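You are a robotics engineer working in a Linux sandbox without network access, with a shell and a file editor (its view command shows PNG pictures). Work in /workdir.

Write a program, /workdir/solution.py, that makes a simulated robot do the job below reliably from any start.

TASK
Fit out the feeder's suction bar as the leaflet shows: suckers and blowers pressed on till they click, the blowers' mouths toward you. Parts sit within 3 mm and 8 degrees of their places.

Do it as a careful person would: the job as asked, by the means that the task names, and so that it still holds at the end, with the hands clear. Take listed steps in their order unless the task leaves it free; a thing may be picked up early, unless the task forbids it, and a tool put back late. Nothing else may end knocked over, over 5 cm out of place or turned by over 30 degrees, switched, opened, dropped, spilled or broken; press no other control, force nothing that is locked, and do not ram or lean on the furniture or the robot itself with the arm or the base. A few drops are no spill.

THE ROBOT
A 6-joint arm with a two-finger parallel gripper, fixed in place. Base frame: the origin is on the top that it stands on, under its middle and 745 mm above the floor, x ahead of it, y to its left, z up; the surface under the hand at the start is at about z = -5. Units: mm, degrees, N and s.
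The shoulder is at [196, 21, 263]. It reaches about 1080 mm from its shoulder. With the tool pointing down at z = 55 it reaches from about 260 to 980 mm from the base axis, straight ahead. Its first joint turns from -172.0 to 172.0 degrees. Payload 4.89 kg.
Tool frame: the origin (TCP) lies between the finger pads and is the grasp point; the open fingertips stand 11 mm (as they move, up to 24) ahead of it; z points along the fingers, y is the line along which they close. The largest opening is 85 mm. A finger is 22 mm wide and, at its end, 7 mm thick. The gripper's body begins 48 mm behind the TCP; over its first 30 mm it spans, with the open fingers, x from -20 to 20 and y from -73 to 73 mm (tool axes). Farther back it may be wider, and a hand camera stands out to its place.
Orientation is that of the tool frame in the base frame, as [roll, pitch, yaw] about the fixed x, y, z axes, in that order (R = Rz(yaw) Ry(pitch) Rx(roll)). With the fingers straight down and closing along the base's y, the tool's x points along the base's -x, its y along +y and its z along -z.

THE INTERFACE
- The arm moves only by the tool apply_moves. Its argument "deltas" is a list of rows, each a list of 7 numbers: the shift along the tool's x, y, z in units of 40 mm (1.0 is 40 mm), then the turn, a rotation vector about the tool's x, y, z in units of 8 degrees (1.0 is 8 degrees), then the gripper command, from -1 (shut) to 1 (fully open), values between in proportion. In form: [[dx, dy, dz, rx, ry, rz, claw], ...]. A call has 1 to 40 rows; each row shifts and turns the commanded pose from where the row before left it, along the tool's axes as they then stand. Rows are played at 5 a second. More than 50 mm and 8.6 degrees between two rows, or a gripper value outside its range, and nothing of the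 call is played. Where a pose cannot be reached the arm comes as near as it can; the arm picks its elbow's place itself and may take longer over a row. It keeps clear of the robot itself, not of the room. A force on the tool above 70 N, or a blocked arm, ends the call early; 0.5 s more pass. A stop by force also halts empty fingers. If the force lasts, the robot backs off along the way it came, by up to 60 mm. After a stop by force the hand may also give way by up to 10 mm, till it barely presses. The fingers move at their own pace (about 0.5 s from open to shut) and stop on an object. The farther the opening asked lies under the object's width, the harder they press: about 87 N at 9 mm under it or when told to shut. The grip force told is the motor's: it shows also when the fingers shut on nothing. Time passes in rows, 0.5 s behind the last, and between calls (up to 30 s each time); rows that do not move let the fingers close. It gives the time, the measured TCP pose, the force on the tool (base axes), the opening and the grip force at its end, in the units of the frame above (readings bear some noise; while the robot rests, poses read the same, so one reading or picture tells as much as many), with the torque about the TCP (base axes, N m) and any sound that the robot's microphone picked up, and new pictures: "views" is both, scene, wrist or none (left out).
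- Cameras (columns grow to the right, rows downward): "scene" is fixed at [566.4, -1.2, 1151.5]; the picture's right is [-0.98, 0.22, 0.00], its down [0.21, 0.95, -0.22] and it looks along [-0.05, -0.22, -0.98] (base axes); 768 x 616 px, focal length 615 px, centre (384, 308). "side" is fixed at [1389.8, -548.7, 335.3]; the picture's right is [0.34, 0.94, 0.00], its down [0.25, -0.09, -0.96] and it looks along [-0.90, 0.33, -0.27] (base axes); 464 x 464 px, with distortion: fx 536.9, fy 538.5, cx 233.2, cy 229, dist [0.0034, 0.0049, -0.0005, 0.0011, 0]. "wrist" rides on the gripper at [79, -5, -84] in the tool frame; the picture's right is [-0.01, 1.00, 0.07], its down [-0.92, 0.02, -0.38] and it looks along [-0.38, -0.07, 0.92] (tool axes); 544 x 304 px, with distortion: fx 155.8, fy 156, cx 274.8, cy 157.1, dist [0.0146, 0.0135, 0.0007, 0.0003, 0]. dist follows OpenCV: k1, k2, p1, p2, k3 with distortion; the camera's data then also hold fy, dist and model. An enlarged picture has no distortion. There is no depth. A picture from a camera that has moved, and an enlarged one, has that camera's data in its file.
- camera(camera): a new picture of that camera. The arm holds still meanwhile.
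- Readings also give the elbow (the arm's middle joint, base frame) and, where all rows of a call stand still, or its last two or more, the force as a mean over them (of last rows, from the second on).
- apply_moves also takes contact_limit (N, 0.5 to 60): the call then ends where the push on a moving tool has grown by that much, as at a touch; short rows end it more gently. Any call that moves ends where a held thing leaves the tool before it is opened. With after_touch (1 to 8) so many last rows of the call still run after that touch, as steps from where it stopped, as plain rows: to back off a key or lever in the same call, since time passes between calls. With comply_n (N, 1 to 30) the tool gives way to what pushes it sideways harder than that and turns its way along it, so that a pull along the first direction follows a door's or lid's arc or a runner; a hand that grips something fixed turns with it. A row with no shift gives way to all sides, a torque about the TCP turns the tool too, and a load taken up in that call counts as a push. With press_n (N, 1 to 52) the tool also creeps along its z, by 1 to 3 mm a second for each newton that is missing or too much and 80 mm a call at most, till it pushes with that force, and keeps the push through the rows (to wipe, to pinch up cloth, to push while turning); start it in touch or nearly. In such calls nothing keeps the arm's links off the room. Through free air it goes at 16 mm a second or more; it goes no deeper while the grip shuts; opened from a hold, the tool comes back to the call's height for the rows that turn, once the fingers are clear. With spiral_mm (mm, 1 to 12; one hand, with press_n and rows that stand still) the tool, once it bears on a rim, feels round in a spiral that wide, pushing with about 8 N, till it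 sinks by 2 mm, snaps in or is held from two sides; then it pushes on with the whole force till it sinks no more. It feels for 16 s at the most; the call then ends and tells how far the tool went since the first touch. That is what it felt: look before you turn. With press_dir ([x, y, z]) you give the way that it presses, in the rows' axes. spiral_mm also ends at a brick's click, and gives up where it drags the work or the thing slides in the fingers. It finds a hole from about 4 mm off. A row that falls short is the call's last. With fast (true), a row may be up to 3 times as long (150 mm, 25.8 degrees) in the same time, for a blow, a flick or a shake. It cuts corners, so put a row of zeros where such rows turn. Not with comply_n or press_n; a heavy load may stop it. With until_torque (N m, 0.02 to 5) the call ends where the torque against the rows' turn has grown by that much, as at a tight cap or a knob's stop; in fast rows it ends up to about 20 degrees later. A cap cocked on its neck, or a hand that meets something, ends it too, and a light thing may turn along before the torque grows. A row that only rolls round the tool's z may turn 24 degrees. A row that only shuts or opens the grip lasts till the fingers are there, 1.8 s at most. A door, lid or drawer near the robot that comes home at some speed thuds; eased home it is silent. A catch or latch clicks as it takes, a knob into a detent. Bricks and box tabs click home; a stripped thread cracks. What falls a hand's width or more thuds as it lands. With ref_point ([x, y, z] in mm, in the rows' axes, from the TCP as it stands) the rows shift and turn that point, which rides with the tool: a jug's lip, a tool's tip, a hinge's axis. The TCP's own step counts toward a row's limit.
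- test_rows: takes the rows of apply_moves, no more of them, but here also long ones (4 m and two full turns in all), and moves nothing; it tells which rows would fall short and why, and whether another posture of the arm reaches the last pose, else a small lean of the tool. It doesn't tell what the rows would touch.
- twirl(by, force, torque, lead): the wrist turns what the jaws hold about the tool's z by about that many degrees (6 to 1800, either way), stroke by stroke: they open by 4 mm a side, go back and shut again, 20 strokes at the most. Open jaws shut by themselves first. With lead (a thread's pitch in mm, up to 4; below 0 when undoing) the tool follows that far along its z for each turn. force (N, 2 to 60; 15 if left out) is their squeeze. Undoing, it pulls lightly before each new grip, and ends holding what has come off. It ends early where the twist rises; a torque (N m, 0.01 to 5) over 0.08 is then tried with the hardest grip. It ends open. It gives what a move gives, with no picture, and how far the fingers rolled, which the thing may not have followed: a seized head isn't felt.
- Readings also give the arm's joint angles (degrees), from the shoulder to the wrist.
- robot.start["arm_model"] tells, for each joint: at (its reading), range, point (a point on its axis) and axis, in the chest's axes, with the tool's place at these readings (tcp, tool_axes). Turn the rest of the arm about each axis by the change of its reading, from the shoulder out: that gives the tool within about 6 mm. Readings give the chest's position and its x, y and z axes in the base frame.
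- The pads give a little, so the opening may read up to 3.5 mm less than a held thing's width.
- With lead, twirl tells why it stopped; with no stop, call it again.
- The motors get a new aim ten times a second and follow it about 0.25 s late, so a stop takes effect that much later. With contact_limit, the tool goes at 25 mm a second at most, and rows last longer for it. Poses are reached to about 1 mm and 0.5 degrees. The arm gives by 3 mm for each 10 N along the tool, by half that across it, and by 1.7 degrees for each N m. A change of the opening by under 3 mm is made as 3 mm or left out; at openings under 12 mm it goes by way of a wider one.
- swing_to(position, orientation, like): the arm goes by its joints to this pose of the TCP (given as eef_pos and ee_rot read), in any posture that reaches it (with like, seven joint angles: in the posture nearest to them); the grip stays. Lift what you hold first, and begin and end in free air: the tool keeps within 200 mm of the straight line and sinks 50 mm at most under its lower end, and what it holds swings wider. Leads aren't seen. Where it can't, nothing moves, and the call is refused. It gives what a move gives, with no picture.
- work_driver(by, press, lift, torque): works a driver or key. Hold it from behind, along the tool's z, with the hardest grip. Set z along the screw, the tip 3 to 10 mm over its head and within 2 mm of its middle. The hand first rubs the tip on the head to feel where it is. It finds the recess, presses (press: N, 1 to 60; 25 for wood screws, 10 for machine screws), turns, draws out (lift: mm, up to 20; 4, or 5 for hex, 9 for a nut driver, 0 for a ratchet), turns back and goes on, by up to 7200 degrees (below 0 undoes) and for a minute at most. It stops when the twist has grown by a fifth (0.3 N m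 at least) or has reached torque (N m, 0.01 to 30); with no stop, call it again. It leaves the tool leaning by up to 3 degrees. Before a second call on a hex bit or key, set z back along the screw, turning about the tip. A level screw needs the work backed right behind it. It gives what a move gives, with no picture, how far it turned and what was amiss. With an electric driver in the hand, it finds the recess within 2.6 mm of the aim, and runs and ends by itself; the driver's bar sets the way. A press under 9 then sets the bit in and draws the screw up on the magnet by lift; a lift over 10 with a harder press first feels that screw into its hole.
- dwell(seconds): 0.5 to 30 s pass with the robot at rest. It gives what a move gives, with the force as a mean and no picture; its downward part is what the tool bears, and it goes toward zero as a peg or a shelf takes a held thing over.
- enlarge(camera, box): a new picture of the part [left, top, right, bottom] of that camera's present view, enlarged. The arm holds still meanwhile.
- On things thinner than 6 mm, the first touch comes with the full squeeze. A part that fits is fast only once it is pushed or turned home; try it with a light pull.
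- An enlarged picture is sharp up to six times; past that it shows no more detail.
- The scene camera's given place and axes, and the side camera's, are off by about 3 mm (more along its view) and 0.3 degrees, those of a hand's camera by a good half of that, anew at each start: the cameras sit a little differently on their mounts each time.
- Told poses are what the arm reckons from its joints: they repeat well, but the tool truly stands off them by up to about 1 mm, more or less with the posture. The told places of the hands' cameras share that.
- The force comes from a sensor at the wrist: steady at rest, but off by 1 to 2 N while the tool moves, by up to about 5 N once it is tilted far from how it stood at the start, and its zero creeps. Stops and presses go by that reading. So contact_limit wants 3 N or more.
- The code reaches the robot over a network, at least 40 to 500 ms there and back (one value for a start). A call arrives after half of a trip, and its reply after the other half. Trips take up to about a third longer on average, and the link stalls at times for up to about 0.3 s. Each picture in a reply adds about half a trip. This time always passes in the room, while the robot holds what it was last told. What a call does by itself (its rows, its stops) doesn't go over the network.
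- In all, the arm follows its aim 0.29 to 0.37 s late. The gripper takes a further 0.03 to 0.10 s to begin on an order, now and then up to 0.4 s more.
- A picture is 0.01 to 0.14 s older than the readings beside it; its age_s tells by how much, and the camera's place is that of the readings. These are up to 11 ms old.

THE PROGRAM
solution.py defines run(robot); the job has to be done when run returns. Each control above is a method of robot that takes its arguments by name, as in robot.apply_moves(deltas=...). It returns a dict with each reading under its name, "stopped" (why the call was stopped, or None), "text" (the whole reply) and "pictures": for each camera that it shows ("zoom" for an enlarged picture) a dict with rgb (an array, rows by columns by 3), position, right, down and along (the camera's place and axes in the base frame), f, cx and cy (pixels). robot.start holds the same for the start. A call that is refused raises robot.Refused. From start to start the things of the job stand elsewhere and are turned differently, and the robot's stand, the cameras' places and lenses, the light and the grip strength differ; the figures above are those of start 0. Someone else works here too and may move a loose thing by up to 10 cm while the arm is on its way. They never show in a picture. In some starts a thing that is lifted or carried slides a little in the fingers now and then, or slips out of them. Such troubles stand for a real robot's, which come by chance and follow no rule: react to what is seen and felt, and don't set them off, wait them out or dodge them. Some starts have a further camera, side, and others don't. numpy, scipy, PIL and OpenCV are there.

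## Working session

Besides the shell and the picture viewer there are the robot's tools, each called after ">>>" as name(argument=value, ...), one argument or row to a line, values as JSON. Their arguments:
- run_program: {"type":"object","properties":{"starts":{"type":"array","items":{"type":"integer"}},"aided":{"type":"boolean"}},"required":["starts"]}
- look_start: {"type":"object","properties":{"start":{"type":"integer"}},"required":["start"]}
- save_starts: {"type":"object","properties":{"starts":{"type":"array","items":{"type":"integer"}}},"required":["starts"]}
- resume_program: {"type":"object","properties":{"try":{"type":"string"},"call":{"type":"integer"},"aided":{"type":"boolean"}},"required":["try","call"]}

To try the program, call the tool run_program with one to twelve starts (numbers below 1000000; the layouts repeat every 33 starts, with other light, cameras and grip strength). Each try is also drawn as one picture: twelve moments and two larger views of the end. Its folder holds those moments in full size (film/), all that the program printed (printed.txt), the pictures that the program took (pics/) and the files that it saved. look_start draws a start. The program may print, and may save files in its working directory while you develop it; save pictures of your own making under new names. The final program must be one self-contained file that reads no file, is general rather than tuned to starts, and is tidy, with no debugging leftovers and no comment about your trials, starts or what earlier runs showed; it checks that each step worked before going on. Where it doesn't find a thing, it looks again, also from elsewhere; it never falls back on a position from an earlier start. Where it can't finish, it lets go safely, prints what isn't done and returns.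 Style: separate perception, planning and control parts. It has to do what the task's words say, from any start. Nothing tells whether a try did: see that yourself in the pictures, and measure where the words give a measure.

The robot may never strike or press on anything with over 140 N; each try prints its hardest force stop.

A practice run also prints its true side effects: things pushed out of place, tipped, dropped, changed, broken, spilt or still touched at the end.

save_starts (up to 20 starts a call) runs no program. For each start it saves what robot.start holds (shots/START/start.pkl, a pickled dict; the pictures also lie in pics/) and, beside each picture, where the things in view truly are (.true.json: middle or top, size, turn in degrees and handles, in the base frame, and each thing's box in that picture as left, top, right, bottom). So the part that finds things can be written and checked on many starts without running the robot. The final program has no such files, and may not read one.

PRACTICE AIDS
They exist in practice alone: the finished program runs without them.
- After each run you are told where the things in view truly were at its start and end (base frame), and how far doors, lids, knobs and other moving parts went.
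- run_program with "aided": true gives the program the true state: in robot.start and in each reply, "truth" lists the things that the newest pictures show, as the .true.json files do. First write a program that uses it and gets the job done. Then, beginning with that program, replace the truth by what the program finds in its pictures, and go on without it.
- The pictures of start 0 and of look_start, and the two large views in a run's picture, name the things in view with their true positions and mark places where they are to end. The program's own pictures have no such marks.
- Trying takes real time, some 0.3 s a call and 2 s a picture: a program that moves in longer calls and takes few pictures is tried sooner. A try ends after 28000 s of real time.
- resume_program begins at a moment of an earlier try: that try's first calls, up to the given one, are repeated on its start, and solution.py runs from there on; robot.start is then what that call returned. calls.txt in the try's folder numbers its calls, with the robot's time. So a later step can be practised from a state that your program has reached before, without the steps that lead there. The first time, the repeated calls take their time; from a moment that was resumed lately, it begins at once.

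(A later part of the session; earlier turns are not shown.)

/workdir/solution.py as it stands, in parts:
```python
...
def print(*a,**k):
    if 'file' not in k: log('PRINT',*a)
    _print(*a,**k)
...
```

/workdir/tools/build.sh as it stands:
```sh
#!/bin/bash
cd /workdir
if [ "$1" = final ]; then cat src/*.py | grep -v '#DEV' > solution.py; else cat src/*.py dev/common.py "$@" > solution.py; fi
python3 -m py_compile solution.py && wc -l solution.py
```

```bash
cd /workdir && tools/build.sh final && python3 -m py_compile solution.py && wc -l solution.py && awk 'length>120' solution.py | head && grep -n -i -E "DEV|log\(|dump|pickle|open\(|truth|start [0-9]|trial" solution.py | head -20; python3 -m pyflakes solution.py 2>&1 | head
```

```text
2393 solution.py
2393 solution.py
594:        return cv2.GaussianBlur(np.log(self.rgb.astype(np.float32) + 40), (0, 0), 0.8)
599:        colour = np.log(cv2.GaussianBlur(self.rgb.astype(np.float32), (0, 0), 1.5) + 5)
800:    trials = []
802:        trial = Bar(bar.pose @ turn(Z * yaw), scale)
803:        offset, score = best_shift(view, trial.frame, Bar.contour(), shifts, 1.5)
804:        trials.append((score, Bar(shift(offset) @ trial.pose, scale)))
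805:    bar = max(trials, key=lambda trial: trial[0])[1]
864:    brightness = np.log(cv2.GaussianBlur(view.rgb.astype(np.float32), (0, 0), 1.5) + 5).mean(2)
877:    def cover(trial, view, bare):
878:        spots = apply(trial.pose, lattice((X, 180, 20), (Y, 60, 20)) + (0, 290, -BAR_HEIGHT))
883:               key=lambda trial: sum(cover(trial, view, bare) for view, bare in zip(views, masks) if bare.any()))
941:    red, green, blue = np.moveaxis(np.log((rgb + 8) / np.float32(bench_colour + 8)), 2, 0)
1052:    trials = []
1057:            trials.append((score, guess.moved(offset)))
1058:    return [guess for _, guess in sorted(trials, key=lambda trial: -trial[0])[:count]]
python3.13: No module named pyflakes
```

```bash
cd /workdir && cat > /tmp/unused.py <<'EOF'
import ast,re,sys
src=open('/workdir/solution.py').read()
t=ast.parse(src)
names=[]
for n in ast.walk(t):
    if isinstance(n,(ast.FunctionDef,ast.ClassDef)): names.append((n.name,n.lineno))
for n in t.body:
    if isinstance(n,ast.Assign):
        for x in ast.walk(n.targets[0]):
            if isinstance(x,ast.Name): names.append((x.id,n.lineno))
    if isinstance(n,(ast.Import,ast.ImportFrom)):
        for a in n.names: names.append(((a.asname or a.name),n.lineno))
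for nm,l in names:
    if len(re.findall(r'\b'+re.escape(nm)+r'\b',src))<2 and not nm.startswith('__'): print('unused',nm,l)
# unused locals / args
for f in ast.walk(t):
    if isinstance(f,ast.FunctionDef):
        st=set();ld=set()
        for x in ast.walk(f):
            if isinstance(x,ast.Name):
                (st if isinstance(x.ctx,ast.Store) else ld).add(x.id)
        for a in f.args.args: st.add(a.arg)
        u=[s for s in st-ld if s not in('_','self','cls')]
        if u: print('unused local',f.name,f.lineno,u)
EOF
python3 /tmp/unused.py; sed -n 1,330p solution.py
```

```text
"""Fit out the feeder's suction bar: sleeves first, then suckers, then blowers.

The file has four parts: models (parts, bar, arm), perception, planning and control.
Lengths are in mm, angles in degrees, forces in N; poses are 4 x 4 matrices in the base frame.
"""
import itertools
from contextlib import suppress
from copy import copy
from dataclasses import dataclass, replace
from functools import cached_property, lru_cache, partial

import cv2
import numpy as np
from scipy import ndimage
from scipy.spatial.transform import Rotation

# ======================================================================================
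# Models
# ======================================================================================

X, Y, Z = np.eye(3)


def shift(vector):
    pose = np.eye(4)
    pose[:3, 3] = vector
    return pose


def turn(rotation_vector):
    pose = np.eye(4)
    pose[:3, :3] = cv2.Rodrigues(np.radians(np.asarray(rotation_vector, float)))[0]
    return pose


def turn_about(point, rotation_vector):
    return shift(point) @ turn(rotation_vector) @ shift(-point)


def inverse(pose):
    result = np.eye(4)
    result[:3, :3] = pose[:3, :3].T
    result[:3, 3] = -pose[:3, 3] @ pose[:3, :3]
    return result


def apply(pose, points):
    return np.asarray(points, float) @ pose[:3, :3].T + pose[:3, 3]


def unit(vectors):
    return vectors / np.maximum(np.linalg.norm(vectors, axis=-1, keepdims=True), 1e-12)


def wrap(angle):
    return (angle + 180.0) % 360.0 - 180.0


def azimuth(vector):
    return np.degrees(np.arctan2(vector[1], vector[0]))


def angle_between(a, b):
    return np.degrees(np.arccos(np.clip(unit(a) @ unit(b), -1, 1)))


def rotation_between(a, b):
    """Rotation vector, in the axes of pose a, that leads to pose b."""
    return Rotation.from_matrix(a[:3, :3].T @ b[:3, :3]).as_rotvec(degrees=True)


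def is_near(a, b, limit):
    """Whether two poses differ by less than so many millimetres and degrees."""
    return max(np.linalg.norm(a[:3, 3] - b[:3, 3]), np.linalg.norm(rotation_between(a, b))) < limit


def hand_pose(position, yaw, lean=0.0):
    """Fingers down, the camera's side toward yaw; a lean above zero lifts the camera's side."""
    return shift(position) @ turn(Z * yaw) @ turn(X * 180) @ turn(Y * lean)


def line_of_poses(start, end, step, angle_step=8.0):
    """Poses from start (left out) to end, along a straight line and about one axis."""
    way, twist = end[:3, 3] - start[:3, 3], rotation_between(start, end)
    count = int(np.ceil(max(np.linalg.norm(way) / step, np.linalg.norm(twist) / angle_step, 1)))
    return [shift(way * k / count) @ start @ turn(twist * k / count) for k in range(1, count + 1)]


def circle(centre, radius, count):
    """A level circle as a contour: rows of a point and the tangent there."""
    a = np.linspace(0, 2 * np.pi, count, endpoint=False)
    out = np.c_[np.cos(a), np.sin(a), 0 * a]
    return np.c_[np.asarray(centre, float) + radius * out, np.cross(Z, out)]


def segment(a, b, spacing):
    """A straight edge as a contour."""
    a, b = np.asarray(a, float), np.asarray(b, float)
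    count = max(int(np.linalg.norm(b - a) / spacing), 1)
    t = (np.arange(count)[:, None] + 0.5) / count
    return np.c_[a + t * (b - a), np.tile(unit(b - a), (count, 1))]


def scaled(pose, scale):
    return pose @ np.diag([scale, scale, scale, 1.0])


def signed_length(excess):
    """Distance to a solid from how far a point exceeds each of its bounds; below zero inside."""
    return np.linalg.norm(np.maximum(excess, 0), axis=-1) + np.minimum(excess.max(-1), 0)


class Box:
    """A solid between two corners, given in the axes of a pose."""

    def __init__(self, pose, corner, opposite):
        corner, opposite = np.asarray(corner, float), np.asarray(opposite, float)
        self.pose = pose @ shift((corner + opposite) / 2)
        self.half = np.abs(opposite - corner) / 2

    def distance(self, points):
        return signed_length(np.abs(apply(inverse(self.pose), points)) - self.half)

    def corners(self, grown=0.0):
        return apply(self.pose, np.array(list(itertools.product((-1, 1), repeat=3))) * (self.half + grown))

    def surface(self, spacing):
        runs = [np.linspace(-1, 1, int(np.ceil(2 * half / spacing)) + 1) for half in self.half]
        grid = np.stack(np.meshgrid(*runs), -1).reshape(-1, 3)
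        return apply(self.pose, grid[np.abs(grid).max(1) == 1] * self.half)

    def hides(self, eye, points):
        to_box = inverse(self.pose)
        start = apply(to_box, eye)
        way = apply(to_box, points) - start + 1e-9
        a, b = (-self.half - start) / way, (self.half - start) / way
        enter, leave = np.minimum(a, b).max(-1), np.maximum(a, b).min(-1)
        return (enter < leave) & (enter < 1) & (leave > 0)


class Capsule:
    """A round bar with round ends."""

    def __init__(self, start, end, radius):
        self.start, self.end, self.radius = np.asarray(start, float), np.asarray(end, float), radius

    def distance(self, points):
        way = self.end - self.start
        along = np.clip((points - self.start) @ way / (way @ way), 0, 1)
        return np.linalg.norm(points - self.start - along[..., None] * way, axis=-1) - self.radius

    def balls(self):
        """Rows of centre and radius that fill it."""
        count = int(np.linalg.norm(self.end - self.start) / self.radius * 2) + 2
        return np.c_[np.linspace(self.start, self.end, count), np.full(count, self.radius)]

    def hides(self, eye, points):
        centres = self.balls()[:, :3] - eye
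        ahead = unit(points - eye) @ centres.T
        return np.any((centres ** 2).sum(1) - ahead ** 2 < self.radius ** 2, -1)


@dataclass(frozen=True)
class Seat:
    """A place on the bar: a stem with its bore, or a hole (height zero)."""
    x: float
    height: float
    radius: float
    bore: float


OUTER_STEMS = (Seat(-125, 35, 6.0, 2.4), Seat(125, 35, 6.0, 2.4))
INNER_STEMS = (Seat(-25, 25, 4.5, 1.8), Seat(25, 25, 4.5, 1.8))
HOLES = (Seat(-75, 0, 0.0, 4.2), Seat(75, 0, 0.0, 4.2))
SEATS = OUTER_STEMS + INNER_STEMS + HOLES
BAR_HALF_LENGTH, BAR_HALF_WIDTH, BAR_HEIGHT = 150.0, 18.0, 46.0
ROUGH_BENCH_LEVEL, USUAL_SCALE = -5.0, 0.97
ROOM_BEHIND_BAR = 462.0     # the bench ends at a wall on the leaflet's side


class Bar:
    """The suction bar. Origin: the middle of its top. x points to the hose nipple, and -y is the
    label's side, which faces the leaflet's reader. All parts share the bar's scale."""

    def __init__(self, pose, scale):
        self.pose, self.scale = pose, scale
        self.frame = scaled(pose, scale)
        self.centre = pose[:3, 3]
        self.bench_level = self.centre[2] - BAR_HEIGHT * scale

    @staticmethod
    @lru_cache
    def contour():
        """The edges of the top face, the holes and the bores of the stems."""
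        corners = np.array([[1, 1, 0], [-1, 1, 0], [-1, -1, 0], [1, -1, 0]]) * [BAR_HALF_LENGTH, BAR_HALF_WIDTH, 0]
        edges = [segment(corners[k - 1], corners[k], 8 if k % 2 else 3) for k in range(4)]
        return np.vstack(edges + [circle((seat.x, 0, seat.height), seat.bore, 20) for seat in SEATS])

    @cached_property
    def boxes(self):
        """The body, the nipple, the two feet and the stems."""
        spans = [((-BAR_HALF_LENGTH, -BAR_HALF_WIDTH, -26), (BAR_HALF_LENGTH, BAR_HALF_WIDTH, 0)),
                 ((BAR_HALF_LENGTH, -8, -21), (BAR_HALF_LENGTH + 30, 8, -5))]
        for x in (-100, 100):
            spans += [((x - 14, -50, -BAR_HEIGHT), (x + 14, 50, -37)),
                      ((x - 5, -44, -37), (x + 5, 44, -33)),
                      ((x - 12, -26, -37), (x + 12, 26, -8))]
        spans += [((s.x - s.radius, -s.radius, 0), (s.x + s.radius, s.radius, s.height)) for s in SEATS if s.height]
        return [Box(self.pose, *(np.array(span, float) * self.scale)) for span in spans]

    def moved(self, way):
        return Bar(shift(way) @ self.pose, self.scale)

    def home(self, kind, seat):
        """The pose of a part that is fitted as the leaflet shows, a mouth toward the label's side."""
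        return self.pose @ shift(np.array([seat.x, 0, kind.home_height]) * self.scale) @ turn(Z * -90)

    def misfit(self, part, seat):
        """How far a part on a seat has yet to go down, and by what angle it has yet to turn."""
        home = self.home(part.kind, seat)
        angle = wrap(azimuth(home[:3, 0]) - azimuth(part.pose[:3, 0]))
        return part.pose[2, 3] - home[2, 3], angle * part.kind.has_mouth


@dataclass(frozen=True)
class Kind:
    """A kind of part: a turned shape about z, with its origin in the face that it is seated on."""
    name: str
    colour: str
    outline: tuple       # (z, radius) from the bottom up
    hollow: tuple        # (z, radius) of the empty space inside
    rims: tuple          # (z, radius) of the circles that show as edges
    grip: tuple          # (z, radius) of the band that the fingers take
    seats: tuple
    home_height: float   # of its origin over the bar's top
    lying_tilt: float    # of its axis when it lies on its side
    engagement: float = 5.0     # it is brought at least so far on its seat before the fingers let go
    clicks: bool = False
    soft: bool = False
    has_mouth: bool = False

    @property
    def reversible(self):
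        return not self.clicks

    @property
    def height(self):
        return self.outline[-1][0]

    @property
    def travel(self):
        """How far it goes down from meeting its seat to being home."""
        return self.seats[0].height - self.home_height - self.outline[0][0]

    @property
    def spread(self):
        """Roughly the radius that it covers on the bench."""
        return self.grip[1] * (2 if self.has_mouth else 1)


def sleeve_kind(name, colour, radius, bore, length, seats):
    hollow = ((0, bore + 0.8), (0.8, bore), (length - 0.8, bore), (length, bore + 0.8))
    return Kind(name, colour, ((0, radius), (length, radius)), hollow,
                ((0.5, radius), (length - 0.5, radius), *hollow[1:3]), (length / 2, radius), seats, 0, 90)


def sucker_kind(name, colour, cup, neck, sleeve):
    socket = sleeve.seats[0].radius + 0.6
    return Kind(name, colour, ((0, neck), (7, neck), (14, cup), (22, cup)),
                ((0, socket), (9, socket), (9.1, 0), (14.9, 0), (15, cup - 1.5), (22, cup - 1.5)),
                ((0, socket), (0, neck), (14, cup), (22, cup), (22, cup - 1.5), (15, 1.9)),
                (18, cup), sleeve.seats, sleeve.height, np.degrees(np.arctan2(14, cup - neck)),
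                clicks=True, soft=True)


BRASS_SLEEVE = sleeve_kind("long brass sleeve", "brass", 11, 6.4, 26, OUTER_STEMS)
STEEL_SLEEVE = sleeve_kind("short steel sleeve", "steel", 9, 4.9, 16, INNER_STEMS)
BLACK_SUCKER = sucker_kind("big black sucker", "black", 18, 10.5, BRASS_SLEEVE)
BLUE_SUCKER = sucker_kind("small blue sucker", "blue", 14, 9, STEEL_SLEEVE)
BLOWER = Kind("red blower", "red", ((-14, 3.6), (-0.01, 3.6), (0, 8), (34, 8)), ((-14, 0), (34, 0)),
              ((-14, 3), (0.3, 8), (33.3, 8)), (8, 8), HOLES, 0, 90, engagement=7.0, clicks=True, has_mouth=True)
LEAFLET_ORDER = (BRASS_SLEEVE, STEEL_SLEEVE, BLACK_SUCKER, BLUE_SUCKER, BLOWER)

# The blower's fan-shaped mouth points along its x. On its side, the fan rolls it a little; mouth down, it tilts it.
MOUTH_X, MOUTH_HALF_WIDTH, MOUTH_Z = (6.3, 24.0), (5.0, 11.0), (25.0, 32.0)
MOUTH_LIFT, MOUTH_DOWN_TILT = 7.0, 62.0
MOUTH_CORNERS = np.array([[(x, side * w, MOUTH_Z[k]) for side, k in ((1, 0), (1, 1), (-1, 1), (-1, 0))]
                          for x, w in zip(MOUTH_X, MOUTH_HALF_WIDTH)])


def is_inside(kind, points, skin):
    """Whether points in a part's own axes lie deeper than skin in its material."""
    x, y, z = np.moveaxis(points, -1, 0)
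    radius = np.hypot(x, y)
    outer = np.minimum(*(np.interp(z + dz, *zip(*kind.outline), left=0, right=0) for dz in (-skin, skin)))
    inner = np.maximum(*(np.interp(z + dz, *zip(*kind.hollow)) for dz in (-skin, skin)))
    inside = (radius < outer - skin) & (radius >= inner)
    if kind.has_mouth:
        inside |= ((x > 0) & (x < MOUTH_X[1] - skin) & (z > MOUTH_Z[0] + skin) & (z < MOUTH_Z[1] - skin)
                   & (np.abs(y) < np.interp(x, MOUTH_X, MOUTH_HALF_WIDTH) - skin))
    return inside


@lru_cache
def creases(kind):
    """All sharp edges of a part, as a contour."""
    edges = [circle((0, 0, z), r, int(4 * r) + 4) for z, r in kind.rims]
    if kind.has_mouth:
        root, tip = MOUTH_CORNERS
        edges += [segment(a, tip[k], 1.5) for k in range(4) for a in (root[k], tip[k - 1])]
    return np.vstack(edges)


def visible_contour(kind, eye):
    """The edges and outlines of a part that are seen from a point in its own axes."""
    edges = [creases(kind)]
    for (z0, r0), (z1, r1) in zip(kind.outline, kind.outline[1:]):
        grazing = (r0 + (r1 - r0) / (z1 - z0) * (eye[2] - z0)) / max(np.hypot(*eye[:2]), 1e-6)
        if z1 - z0 > 1 and abs(grazing) < 1:
            for a in np.arctan2(eye[1], eye[0]) + np.arccos(grazing) * np.array([-1, 1]):
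                out = np.array([np.cos(a), np.sin(a), 0])
                edges.append(segment(out * r0 + Z * z0, out * r1 + Z * z1, 1.5))
    contour = np.vstack(edges)
    sight = contour[:, None, :3] + unit(eye - contour[:, None, :3]) * np.geomspace(0.7, 45, 24)[:, None]
    return contour[~is_inside(kind, sight, 0.15).any(1)]


@lru_cache
def convex_pieces(kind):
    """Point sets whose hulls together make up a part."""
```

>>> run_program(
  starts=[1024,1003,1016,1010,1020,1009,1000,1001,1005,1007,1013,1018],
)

```text
start 1024: the program ran to its end; ended at 1810 s after 1022 calls; force stops 1, the hardest at 78 N; side effects: none; picture: runs/064_start1024/film.png
truly, at the start (base frame, mm): long brass sleeve middle [589.0, -95.0, 5.0], turned -53.0 degrees; short steel sleeve middle [341.0, 175.0, 0.0], turned -106.0 degrees; long brass sleeve middle [414.0, -93.0, 5.0], turned 117.0 degrees; short steel sleeve middle [423.0, 121.0, 0.0], turned 38.0 degrees; big black sucker middle [-11.0, 399.0, 3.0], turned -109.0 degrees; small blue sucker middle [260.0, -16.0, 3.0], turned -54.0 degrees; red blower middle [494.0, -239.0, 1.0], turned 135.0 degrees; big black sucker middle [137.0, 280.0, 3.0], turned -18.0 degrees; small blue sucker middle [442.0, 159.0, 3.0], turned 64.0 degrees; red blower middle [339.0, -77.0, 1.0], turned 141.0 degrees; leaflet middle [433.0, 377.0, 115.0], turned -30.0 degrees; spray powder carton middle [708.0, 145.0, 92.0], turned -148.0 degrees
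truly, at the end (base frame, mm): long brass sleeve middle [422.0, -4.0, 51.0], turned -52.0 degrees; short steel sleeve middle [347.0, 61.0, 46.0], turned -135.0 degrees; long brass sleeve middle [235.0, 159.0, 51.0], turned 162.0 degrees; short steel sleeve middle [310.0, 94.0, 46.0], turned 20.0 degrees; big black sucker middle [235.0, 159.0, 75.0], turned -79.0 degrees; small blue sucker middle [347.0, 61.0, 65.0], turned -40.0 degrees; red blower middle [379.0, 22.0, 49.0], turned -41.0 degrees; big black sucker middle [422.0, -4.0, 75.0], turned -94.0 degrees; small blue sucker middle [310.0, 94.0, 65.0], turned -145.0 degrees; red blower middle [267.0, 121.0, 48.0], turned -43.0 degrees; leaflet middle [433.0, 377.0, 115.0], turned -30.0 degrees; spray powder carton middle [708.0, 145.0, 92.0], turned -148.0 degrees
red blower: stopped in row 7: the held thing left the tool; the commanded pose is now the measured one
a red blower slipped out of the fingers
red blower: it did not go on its seat
red blower: it does not show on its seat
red blower: stopped in row 39: the held thing left the tool; the commanded pose is now the measured one
a red blower slipped out of the fingers
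red blower: stopped in row 9: the held thing left the tool; the commanded pose is now the measured one
a red blower slipped out of the fingers
red blower: stopped in row 6: the held thing left the tool; the commanded pose is now the measured one
a red blower slipped out of the fingers
a red blower slipped out of the fingers
red blower: stopped in row 7: the held thing left the tool; the commanded pose is now the measured one
a red blower slipped out of the fingers
the suction bar is fitted out

start 1003: the program ran to its end; ended at 1533 s after 902 calls; force stops 1, the hardest at 82 N; side effects: none; picture: runs/064_start1003/film.png
truly, at the start (base frame, mm): 
truly, at the end (base frame, mm): 
long brass sleeve: stopped in row 4: the held thing left the tool; the commanded pose is now the measured one
a long brass sleeve slipped out of the fingers
red blower: it is not where it was seen
red blower: it is not where it was seen
red blower: it is not where it was seen
red blower: it is not where it was seen
red blower: it is not where it was seen
red blower: it is not where it was seen
red blower: none is in sight and within reach
red blower: none is in sight and within reach
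red blower: none is in sight and within reach
red blower: none is in sight and within reach
red blower: none is in sight and within reach
red blower: none is in sight and within reach
red blower: none is in sight and within reach
stopping: gave up on the red blowers
not done: a red blower is not put on

start 1016: the program ran to its end; ended at 848 s after 554 calls; force stops 0; side effects: none; picture: runs/064_start1016/film.png
truly, at the start (base frame, mm): long brass sleeve middle [393.0, 282.0, 11.0], turned -26.0 degrees; short steel sleeve middle [584.0, 265.0, 6.0], turned 73.0 degrees; long brass sleeve middle [636.0, 329.0, 11.0], turned 23.0 degrees; short steel sleeve middle [798.0, -7.0, 6.0], turned 105.0 degrees; big black sucker middle [326.0, 267.0, 9.0], turned -36.0 degrees; small blue sucker middle [735.0, 215.0, 9.0], turned -1.0 degrees; red blower middle [251.0, 207.0, 7.0], turned 115.0 degrees; big black sucker middle [588.0, 223.0, 9.0], turned 177.0 degrees; small blue sucker middle [858.0, -41.0, 9.0], turned 13.0 degrees; red blower middle [525.0, 5.0, 7.0], turned 45.0 degrees; spray bottle middle [218.0, 391.0, 133.0], turned 174.0 degrees; leaflet middle [622.0, 509.0, 140.0], turned -6.0 degrees
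truly, at the end (base frame, mm): long brass sleeve middle [431.0, 195.0, 57.0], turned -55.0 degrees; short steel sleeve middle [577.0, 169.0, 52.0], turned 59.0 degrees; long brass sleeve middle [675.0, 151.0, 57.0], turned -8.0 degrees; short steel sleeve middle [528.0, 177.0, 52.0], turned 122.0 degrees; big black sucker middle [430.0, 195.0, 81.0], turned -51.0 degrees; small blue sucker middle [578.0, 169.0, 71.0], turned 75.0 degrees; red blower middle [478.0, 179.0, 54.0], turned -12.0 degrees; big black sucker middle [676.0, 151.0, 81.0], turned 162.0 degrees; small blue sucker middle [528.0, 178.0, 71.0], turned 12.0 degrees; red blower middle [625.0, 152.0, 54.0], turned -12.0 degrees; drilled block middle [857.0, 252.0, 7.0], turned 16.0 degrees; tall can with yellow ink middle [365.0, -23.0, 74.0], turned 60.0 degrees; leaflet middle [622.0, 509.0, 140.0], turned -6.0 degrees
the suction bar is fitted out

start 1010: the program ran to its end; ended at 909 s after 447 calls; force stops 0; side effects: none; picture: runs/064_start1010/film.png
truly, at the start (base frame, mm): long brass sleeve middle [676.0, 0.0, 10.0], turned 66.0 degrees; short steel sleeve middle [314.0, -154.0, 6.0], turned -138.0 degrees; long brass sleeve middle [609.0, -158.0, 10.0], turned -105.0 degrees; short steel sleeve middle [293.0, -270.0, 6.0], turned -110.0 degrees; big black sucker middle [759.0, 158.0, 9.0], turned 163.0 degrees; small blue sucker middle [759.0, 30.0, 9.0], turned 71.0 degrees; red blower middle [441.0, -166.0, 6.0], turned 106.0 degrees; big black sucker middle [481.0, -12.0, 9.0], turned 11.0 degrees; small blue sucker middle [384.0, 37.0, 9.0], turned -107.0 degrees; red blower middle [382.0, -213.0, 6.0], turned -148.0 degrees; vacuum flask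 middle [611.0, 107.0, 130.0], turned -38.0 degrees; leather ink dabber middle [712.0, -93.0, 48.0], turned -163.0 degrees; leaflet middle [408.0, -446.0, 136.0], turned -166.0 degrees
truly, at the end (base frame, mm): long brass sleeve middle [352.0, -111.0, 56.0], turned 66.0 degrees; short steel sleeve middle [450.0, -94.0, 51.0], turned -107.0 degrees; long brass sleeve middle [596.0, -68.0, 56.0], turned -75.0 degrees; short steel sleeve middle [498.0, -85.0, 51.0], turned -64.0 degrees; big black sucker middle [352.0, -110.0, 80.0], turned 115.0 degrees; small blue sucker middle [499.0, -85.0, 70.0], turned 70.0 degrees; red blower middle [546.0, -69.0, 53.0], turned -171.0 degrees; big black sucker middle [596.0, -68.0, 80.0], turned 12.0 degrees; small blue sucker middle [450.0, -93.0, 70.0], turned -122.0 degrees; red blower middle [400.0, -94.0, 53.0], turned -170.0 degrees; leaflet middle [408.0, -446.0, 136.0], turned -166.0 degrees; vacuum flask middle [611.0, 107.0, 130.0], turned -38.0 degrees; drilled block middle [166.0, -288.0, 7.0], turned -173.0 degrees; leather ink dabber middle [712.0, -93.0, 48.0], turned -163.0 degrees
the suction bar is fitted out

start 1020: the program ran to its end; ended at 821 s after 506 calls; force stops 0; side effects: none; picture: runs/064_start1020/film.png
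truly, at the start (base frame, mm): long brass sleeve middle [446.0, -264.0, 4.0], turned 28.0 degrees; short steel sleeve middle [368.0, -388.0, -1.0], turned -16.0 degrees; long brass sleeve middle [453.0, -398.0, 4.0], turned 15.0 degrees; short steel sleeve middle [231.0, -242.0, -1.0], turned -69.0 degrees; big black sucker middle [637.0, -306.0, 2.0], turned -133.0 degrees; small blue sucker middle [353.0, -65.0, 2.0], turned -112.0 degrees; red blower middle [400.0, -185.0, 0.0], turned 89.0 degrees; big black sucker middle [506.0, -472.0, 2.0], turned -138.0 degrees; small blue sucker middle [356.0, -494.0, 2.0], turned 75.0 degrees; red blower middle [241.0, -357.0, 0.0], turned 120.0 degrees; spray bottle middle [566.0, -147.0, 127.0], turned 56.0 degrees; fountain additive bottle middle [792.0, -121.0, 142.0], turned -86.0 degrees
truly, at the end (base frame, mm): long brass sleeve middle [337.0, -295.0, 48.0], turned 28.0 degrees; short steel sleeve middle [431.0, -312.0, 43.0], turned 0.0 degrees; long brass sleeve middle [572.0, -341.0, 48.0], turned 15.0 degrees; short steel sleeve middle [478.0, -322.0, 43.0], turned -39.0 degrees; big black sucker middle [337.0, -295.0, 72.0], turned -163.0 degrees; small blue sucker middle [478.0, -322.0, 62.0], turned -81.0 degrees; red blower middle [527.0, -324.0, 47.0], turned 167.0 degrees; big black sucker middle [572.0, -340.0, 72.0], turned -124.0 degrees; small blue sucker middle [431.0, -313.0, 62.0], turned 88.0 degrees; red blower middle [385.0, -296.0, 46.0], turned 169.0 degrees; drilled block middle [127.0, -396.0, 0.0], turned 156.0 degrees; spray bottle middle [566.0, -147.0, 127.0], turned 56.0 degrees; leaflet middle [388.0, -650.0, 120.0], turned 168.0 degrees
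the suction bar is fitted out

start 1009: the program ran to its end; ended at 927 s after 622 calls; force stops 0; side effects: none; picture: runs/064_start1009/film.png
truly, at the start (base frame, mm): long brass sleeve middle [549.0, -99.0, 9.0], turned 84.0 degrees; short steel sleeve middle [373.0, -255.0, 4.0], turned -103.0 degrees; long brass sleeve middle [857.0, -107.0, 9.0], turned -133.0 degrees; short steel sleeve middle [291.0, -54.0, 4.0], turned 11.0 degrees; big black sucker middle [981.0, -126.0, 7.0], turned 34.0 degrees; small blue sucker middle [500.0, -4.0, 7.0], turned -136.0 degrees; red blower middle [557.0, -254.0, 5.0], turned 1.0 degrees; big black sucker middle [775.0, -58.0, 7.0], turned -119.0 degrees; small blue sucker middle [265.0, -213.0, 7.0], turned -101.0 degrees; red blower middle [488.0, -136.0, 5.0], turned -144.0 degrees; fountain additive bottle middle [697.0, 85.0, 147.0], turned -166.0 degrees; spray bottle middle [790.0, -241.0, 131.0], turned 65.0 degrees
truly, at the end (base frame, mm): long brass sleeve middle [419.0, -190.0, 54.0], turned 39.0 degrees; short steel sleeve middle [517.0, -179.0, 49.0], turned -71.0 degrees; long brass sleeve middle [664.0, -161.0, 54.0], turned -148.0 degrees; short steel sleeve middle [566.0, -173.0, 49.0], turned 25.0 degrees; big black sucker middle [664.0, -162.0, 78.0], turned 21.0 degrees; small blue sucker middle [566.0, -173.0, 68.0], turned -149.0 degrees; red blower middle [468.0, -176.0, 51.0], turned -174.0 degrees; big black sucker middle [420.0, -190.0, 78.0], turned -161.0 degrees; small blue sucker middle [517.0, -179.0, 68.0], turned -71.0 degrees; red blower middle [614.0, -160.0, 52.0], turned -173.0 degrees; drilled block middle [255.0, -309.0, 15.0], turned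 -173.0 degrees; leaflet middle [654.0, -486.0, 138.0], turned -175.0 degrees; spray bottle middle [790.0, -241.0, 131.0], turned 65.0 degrees; fountain additive bottle middle [697.0, 85.0, 147.0], turned -166.0 degrees
big black sucker: the fingers did not get hold of it
big black sucker: it is not where it was seen
the suction bar is fitted out

start 1000: the program ran to its end; ended at 1243 s after 788 calls; force stops 0; side effects: none; picture: runs/064_start1000/film.png
truly, at the start (base frame, mm): long brass sleeve middle [254.0, -468.0, 4.0], turned 58.0 degrees; short steel sleeve middle [315.0, -744.0, -1.0], turned 6.0 degrees; long brass sleeve middle [515.0, -571.0, 4.0], turned 143.0 degrees; short steel sleeve middle [134.0, -232.0, -1.0], turned 85.0 degrees; big black sucker middle [369.0, -140.0, 2.0], turned 58.0 degrees; small blue sucker middle [260.0, -217.0, 2.0], turned 95.0 degrees; red blower middle [425.0, -721.0, 0.0], turned -118.0 degrees; big black sucker middle [188.0, -323.0, 2.0], turned -116.0 degrees; small blue sucker middle [457.0, -618.0, 2.0], turned 28.0 degrees; red blower middle [493.0, -481.0, 0.0], turned -81.0 degrees; leaflet middle [630.0, -290.0, 133.0], turned -84.0 degrees
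truly, at the end (base frame, mm): long brass sleeve middle [319.0, -332.0, 49.0], turned 72.0 degrees; short steel sleeve middle [350.0, -477.0, 44.0], turned 21.0 degrees; long brass sleeve middle [370.0, -574.0, 49.0], turned 143.0 degrees; short steel sleeve middle [340.0, -428.0, 44.0], turned 84.0 degrees; big black sucker middle [370.0, -573.0, 73.0], turned 28.0 degrees; small blue sucker middle [340.0, -428.0, 63.0], turned 93.0 degrees; red blower middle [352.0, -526.0, 46.0], turned -77.0 degrees; big black sucker middle [319.0, -332.0, 73.0], turned -104.0 degrees; small blue sucker middle [350.0, -477.0, 63.0], turned 27.0 degrees; red blower middle [322.0, -382.0, 46.0], turned -78.0 degrees; tall can with yellow ink middle [205.0, -873.0, 67.0], turned 75.0 degrees; drilled block middle [560.0, -754.0, 0.0], turned -65.0 degrees; leaflet middle [630.0, -290.0, 133.0], turned -84.0 degrees
long brass sleeve: the fingers did not get hold of it
long brass sleeve: it is not where it was seen
red blower: the fingers did not get hold of it
red blower: it did not go on its seat
red blower: stopped in row 18: the held thing left the tool; the commanded pose is now the measured one
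a red blower slipped out of the fingers
red blower: it did not go on its seat
the suction bar is fitted out

start 1001: the program ran to its end; ended at 752 s after 528 calls; force stops 0; side effects: none; picture: runs/064_start1001/film.png
truly, at the start (base frame, mm): long brass sleeve middle [822.0, -91.0, 12.0], turned 67.0 degrees; short steel sleeve middle [370.0, -147.0, 7.0], turned 38.0 degrees; long brass sleeve middle [722.0, -124.0, 12.0], turned 86.0 degrees; short steel sleeve middle [389.0, -286.0, 7.0], turned 41.0 degrees; big black sucker middle [740.0, -242.0, 10.0], turned -173.0 degrees; small blue sucker middle [469.0, -221.0, 10.0], turned -82.0 degrees; red blower middle [547.0, -204.0, 8.0], turned -154.0 degrees; big black sucker middle [559.0, -310.0, 10.0], turned -122.0 degrees; small blue sucker middle [363.0, -243.0, 10.0], turned -69.0 degrees; red blower middle [499.0, -129.0, 8.0], turned 105.0 degrees; leaflet middle [634.0, -461.0, 133.0], turned -171.0 degrees; drilled block middle [256.0, -291.0, 8.0], turned 1.0 degrees
truly, at the end (base frame, mm): long brass sleeve middle [652.0, -160.0, 57.0], turned 68.0 degrees; short steel sleeve middle [505.0, -169.0, 52.0], turned 36.0 degrees; long brass sleeve middle [407.0, -174.0, 57.0], turned 48.0 degrees; short steel sleeve middle [554.0, -166.0, 52.0], turned 71.0 degrees; big black sucker middle [407.0, -175.0, 81.0], turned 172.0 degrees; small blue sucker middle [505.0, -169.0, 71.0], turned -71.0 degrees; red blower middle [603.0, -155.0, 54.0], turned -179.0 degrees; big black sucker middle [652.0, -160.0, 81.0], turned -108.0 degrees; small blue sucker middle [554.0, -166.0, 71.0], turned -41.0 degrees; red blower middle [455.0, -164.0, 54.0], turned -174.0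 degrees; drilled block middle [256.0, -291.0, 8.0], turned 1.0 degrees; leaflet middle [634.0, -461.0, 133.0], turned -171.0 degrees
long brass sleeve: it is not where it was seen
small blue sucker: it does not show in the hand
a small blue sucker slipped out of the fingers
the suction bar is fitted out

start 1005: the program ran to its end; ended at 951 s after 539 calls; force stops 0; side effects: none; picture: runs/064_start1005/film.png
truly, at the start (base frame, mm): long brass sleeve middle [609.0, -73.0, 7.0], turned -15.0 degrees; short steel sleeve middle [671.0, -413.0, 3.0], turned 6.0 degrees; long brass sleeve middle [474.0, -293.0, 7.0], turned -31.0 degrees; short steel sleeve middle [316.0, 46.0, 3.0], turned -93.0 degrees; big black sucker middle [748.0, -307.0, 6.0], turned 142.0 degrees; small blue sucker middle [634.0, -279.0, 6.0], turned -128.0 degrees; red blower middle [387.0, 30.0, 4.0], turned 135.0 degrees; big black sucker middle [592.0, -321.0, 6.0], turned 158.0 degrees; small blue sucker middle [948.0, -38.0, 6.0], turned -79.0 degrees; red blower middle [731.0, -154.0, 4.0], turned -63.0 degrees; leaflet middle [697.0, 81.0, 118.0], turned -42.0 degrees; drilled block middle [884.0, -214.0, 4.0], turned 17.0 degrees
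truly, at the end (base frame, mm): long brass sleeve middle [472.0, -83.0, 50.0], turned -15.0 degrees; short steel sleeve middle [588.0, -161.0, 45.0], turned 20.0 degrees; long brass sleeve middle [665.0, -213.0, 50.0], turned -17.0 degrees; short steel sleeve middle [549.0, -134.0, 45.0], turned -93.0 degrees; big black sucker middle [473.0, -83.0, 73.0], turned 142.0 degrees; small blue sucker middle [588.0, -161.0, 63.0], turned -129.0 degrees; red blower middle [507.0, -115.0, 47.0], turned -35.0 degrees; big black sucker middle [664.0, -213.0, 73.0], turned 173.0 degrees; small blue sucker middle [549.0, -135.0, 63.0], turned -153.0 degrees; red blower middle [621.0, -193.0, 48.0], turned -35.0 degrees; leaflet middle [697.0, 81.0, 118.0], turned -42.0 degrees; drilled block middle [884.0, -214.0, 4.0], turned 17.0 degrees
the suction bar is fitted out

start 1007: the program ran to its end; ended at 571 s after 414 calls; force stops 0; side effects: none; picture: runs/064_start1007/film.png
truly, at the start (base frame, mm): long brass sleeve middle [570.0, -200.0, 11.0], turned -97.0 degrees; short steel sleeve middle [556.0, -454.0, 6.0], turned -5.0 degrees; long brass sleeve middle [352.0, -317.0, 11.0], turned -54.0 degrees; short steel sleeve middle [315.0, -100.0, 6.0], turned 160.0 degrees; big black sucker middle [498.0, -335.0, 9.0], turned -106.0 degrees; small blue sucker middle [728.0, -262.0, 9.0], turned 4.0 degrees; red blower middle [213.0, -287.0, 7.0], turned -67.0 degrees; big black sucker middle [253.0, -99.0, 9.0], turned 165.0 degrees; small blue sucker middle [479.0, -221.0, 9.0], turned 55.0 degrees; red blower middle [543.0, -154.0, 7.0], turned -93.0 degrees; leaflet middle [421.0, -609.0, 130.0], turned -178.0 degrees; feeder spares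 pack middle [8.0, -528.0, 27.0], turned -143.0 degrees; drilled block middle [173.0, -397.0, 7.0], turned 170.0 degrees
truly, at the end (base frame, mm): long brass sleeve middle [626.0, -278.0, 54.0], turned -82.0 degrees; short steel sleeve middle [533.0, -273.0, 49.0], turned -5.0 degrees; long brass sleeve middle [392.0, -264.0, 54.0], turned -84.0 degrees; short steel sleeve middle [487.0, -270.0, 49.0], turned 161.0 degrees; big black sucker middle [393.0, -265.0, 77.0], turned -106.0 degrees; small blue sucker middle [533.0, -273.0, 67.0], turned -10.0 degrees; red blower middle [440.0, -259.0, 52.0], turned 176.0 degrees; big black sucker middle [626.0, -278.0, 77.0], turned -180.0 degrees; small blue sucker middle [486.0, -270.0, 67.0], turned -5.0 degrees; red blower middle [580.0, -268.0, 51.0], turned 176.0 degrees; leaflet middle [421.0, -609.0, 130.0], turned -178.0 degrees; drilled block middle [173.0, -397.0, 7.0], turned 170.0 degrees; vacuum flask middle [869.0, -389.0, 131.0], turned -35.0 degrees
the suction bar is fitted out

start 1013: the program ran to its end; ended at 779 s after 517 calls; force stops 0; side effects: none; picture: runs/064_start1013/film.png
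truly, at the start (base frame, mm): long brass sleeve middle [256.0, 366.0, 7.0], turned 81.0 degrees; short steel sleeve middle [137.0, 628.0, 2.0], turned 73.0 degrees; long brass sleeve middle [381.0, 380.0, 7.0], turned -98.0 degrees; short steel sleeve middle [341.0, 841.0, 2.0], turned 29.0 degrees; big black sucker middle [382.0, 494.0, 5.0], turned 63.0 degrees; small blue sucker middle [195.0, 568.0, 5.0], turned -112.0 degrees; red blower middle [195.0, 835.0, 3.0], turned -90.0 degrees; big black sucker middle [178.0, 680.0, 5.0], turned 163.0 degrees; small blue sucker middle [293.0, 711.0, 5.0], turned -107.0 degrees; red blower middle [409.0, 209.0, 3.0], turned -38.0 degrees
truly, at the end (base frame, mm): long brass sleeve middle [247.0, 409.0, 52.0], turned 80.0 degrees; short steel sleeve middle [240.0, 554.0, 47.0], turned 58.0 degrees; long brass sleeve middle [237.0, 652.0, 52.0], turned -83.0 degrees; short steel sleeve middle [243.0, 505.0, 47.0], turned 17.0 degrees; big black sucker middle [247.0, 409.0, 75.0], turned 61.0 degrees; small blue sucker middle [243.0, 506.0, 65.0], turned -157.0 degrees; red blower middle [247.0, 603.0, 49.0], turned 93.0 degrees; big black sucker middle [237.0, 651.0, 75.0], turned 164.0 degrees; small blue sucker middle [241.0, 554.0, 65.0], turned -107.0 degrees; red blower middle [253.0, 457.0, 49.0], turned 92.0 degrees; drilled block middle [159.0, 773.0, 14.0], turned 151.0 degrees; leaflet middle [-75.0, 433.0, 127.0], turned 91.0 degrees
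the suction bar is fitted out

start 1018: the program ran to its end; ended at 726 s after 493 calls; force stops 0; side effects: none; picture: runs/064_start1018/film.png
truly, at the start (base frame, mm): long brass sleeve middle [729.0, -160.0, 4.0], turned 69.0 degrees; short steel sleeve middle [336.0, -112.0, -1.0], turned 92.0 degrees; long brass sleeve middle [915.0, -100.0, 4.0], turned -91.0 degrees; short steel sleeve middle [435.0, -47.0, -1.0], turned -126.0 degrees; big black sucker middle [448.0, -232.0, 2.0], turned 3.0 degrees; small blue sucker middle [585.0, -269.0, 2.0], turned -115.0 degrees; red blower middle [393.0, -362.0, 0.0], turned 41.0 degrees; big black sucker middle [968.0, 51.0, 2.0], turned 119.0 degrees; small blue sucker middle [823.0, -3.0, 2.0], turned 29.0 degrees; red blower middle [348.0, 73.0, 0.0], turned 133.0 degrees; leaflet middle [720.0, -441.0, 127.0], turned -164.0 degrees; drilled block middle [328.0, -263.0, 11.0], turned -156.0 degrees; feeder spares pack middle [233.0, -563.0, 22.0], turned 162.0 degrees
truly, at the end (base frame, mm): long brass sleeve middle [700.0, -88.0, 49.0], turned 69.0 degrees; short steel sleeve middle [604.0, -110.0, 44.0], turned 121.0 degrees; long brass sleeve middle [459.0, -143.0, 49.0], turned -106.0 degrees; short steel sleeve middle [556.0, -121.0, 44.0], turned -126.0 degrees; big black sucker middle [460.0, -142.0, 73.0], turned 17.0 degrees; small blue sucker middle [556.0, -121.0, 63.0], turned -97.0 degrees; red blower middle [650.0, -91.0, 46.0], turned -167.0 degrees; big black sucker middle [700.0, -88.0, 73.0], turned 103.0 degrees; small blue sucker middle [604.0, -110.0, 63.0], turned 14.0 degrees; red blower middle [506.0, -124.0, 46.0], turned -168.0 degrees; drilled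 block middle [328.0, -263.0, 11.0], turned -156.0 degrees; leaflet middle [720.0, -441.0, 127.0], turned -164.0 degrees; spray powder carton middle [676.0, 158.0, 91.0], turned -74.0 degrees
red blower: it is not yet fully turned
the suction bar is fitted out
```

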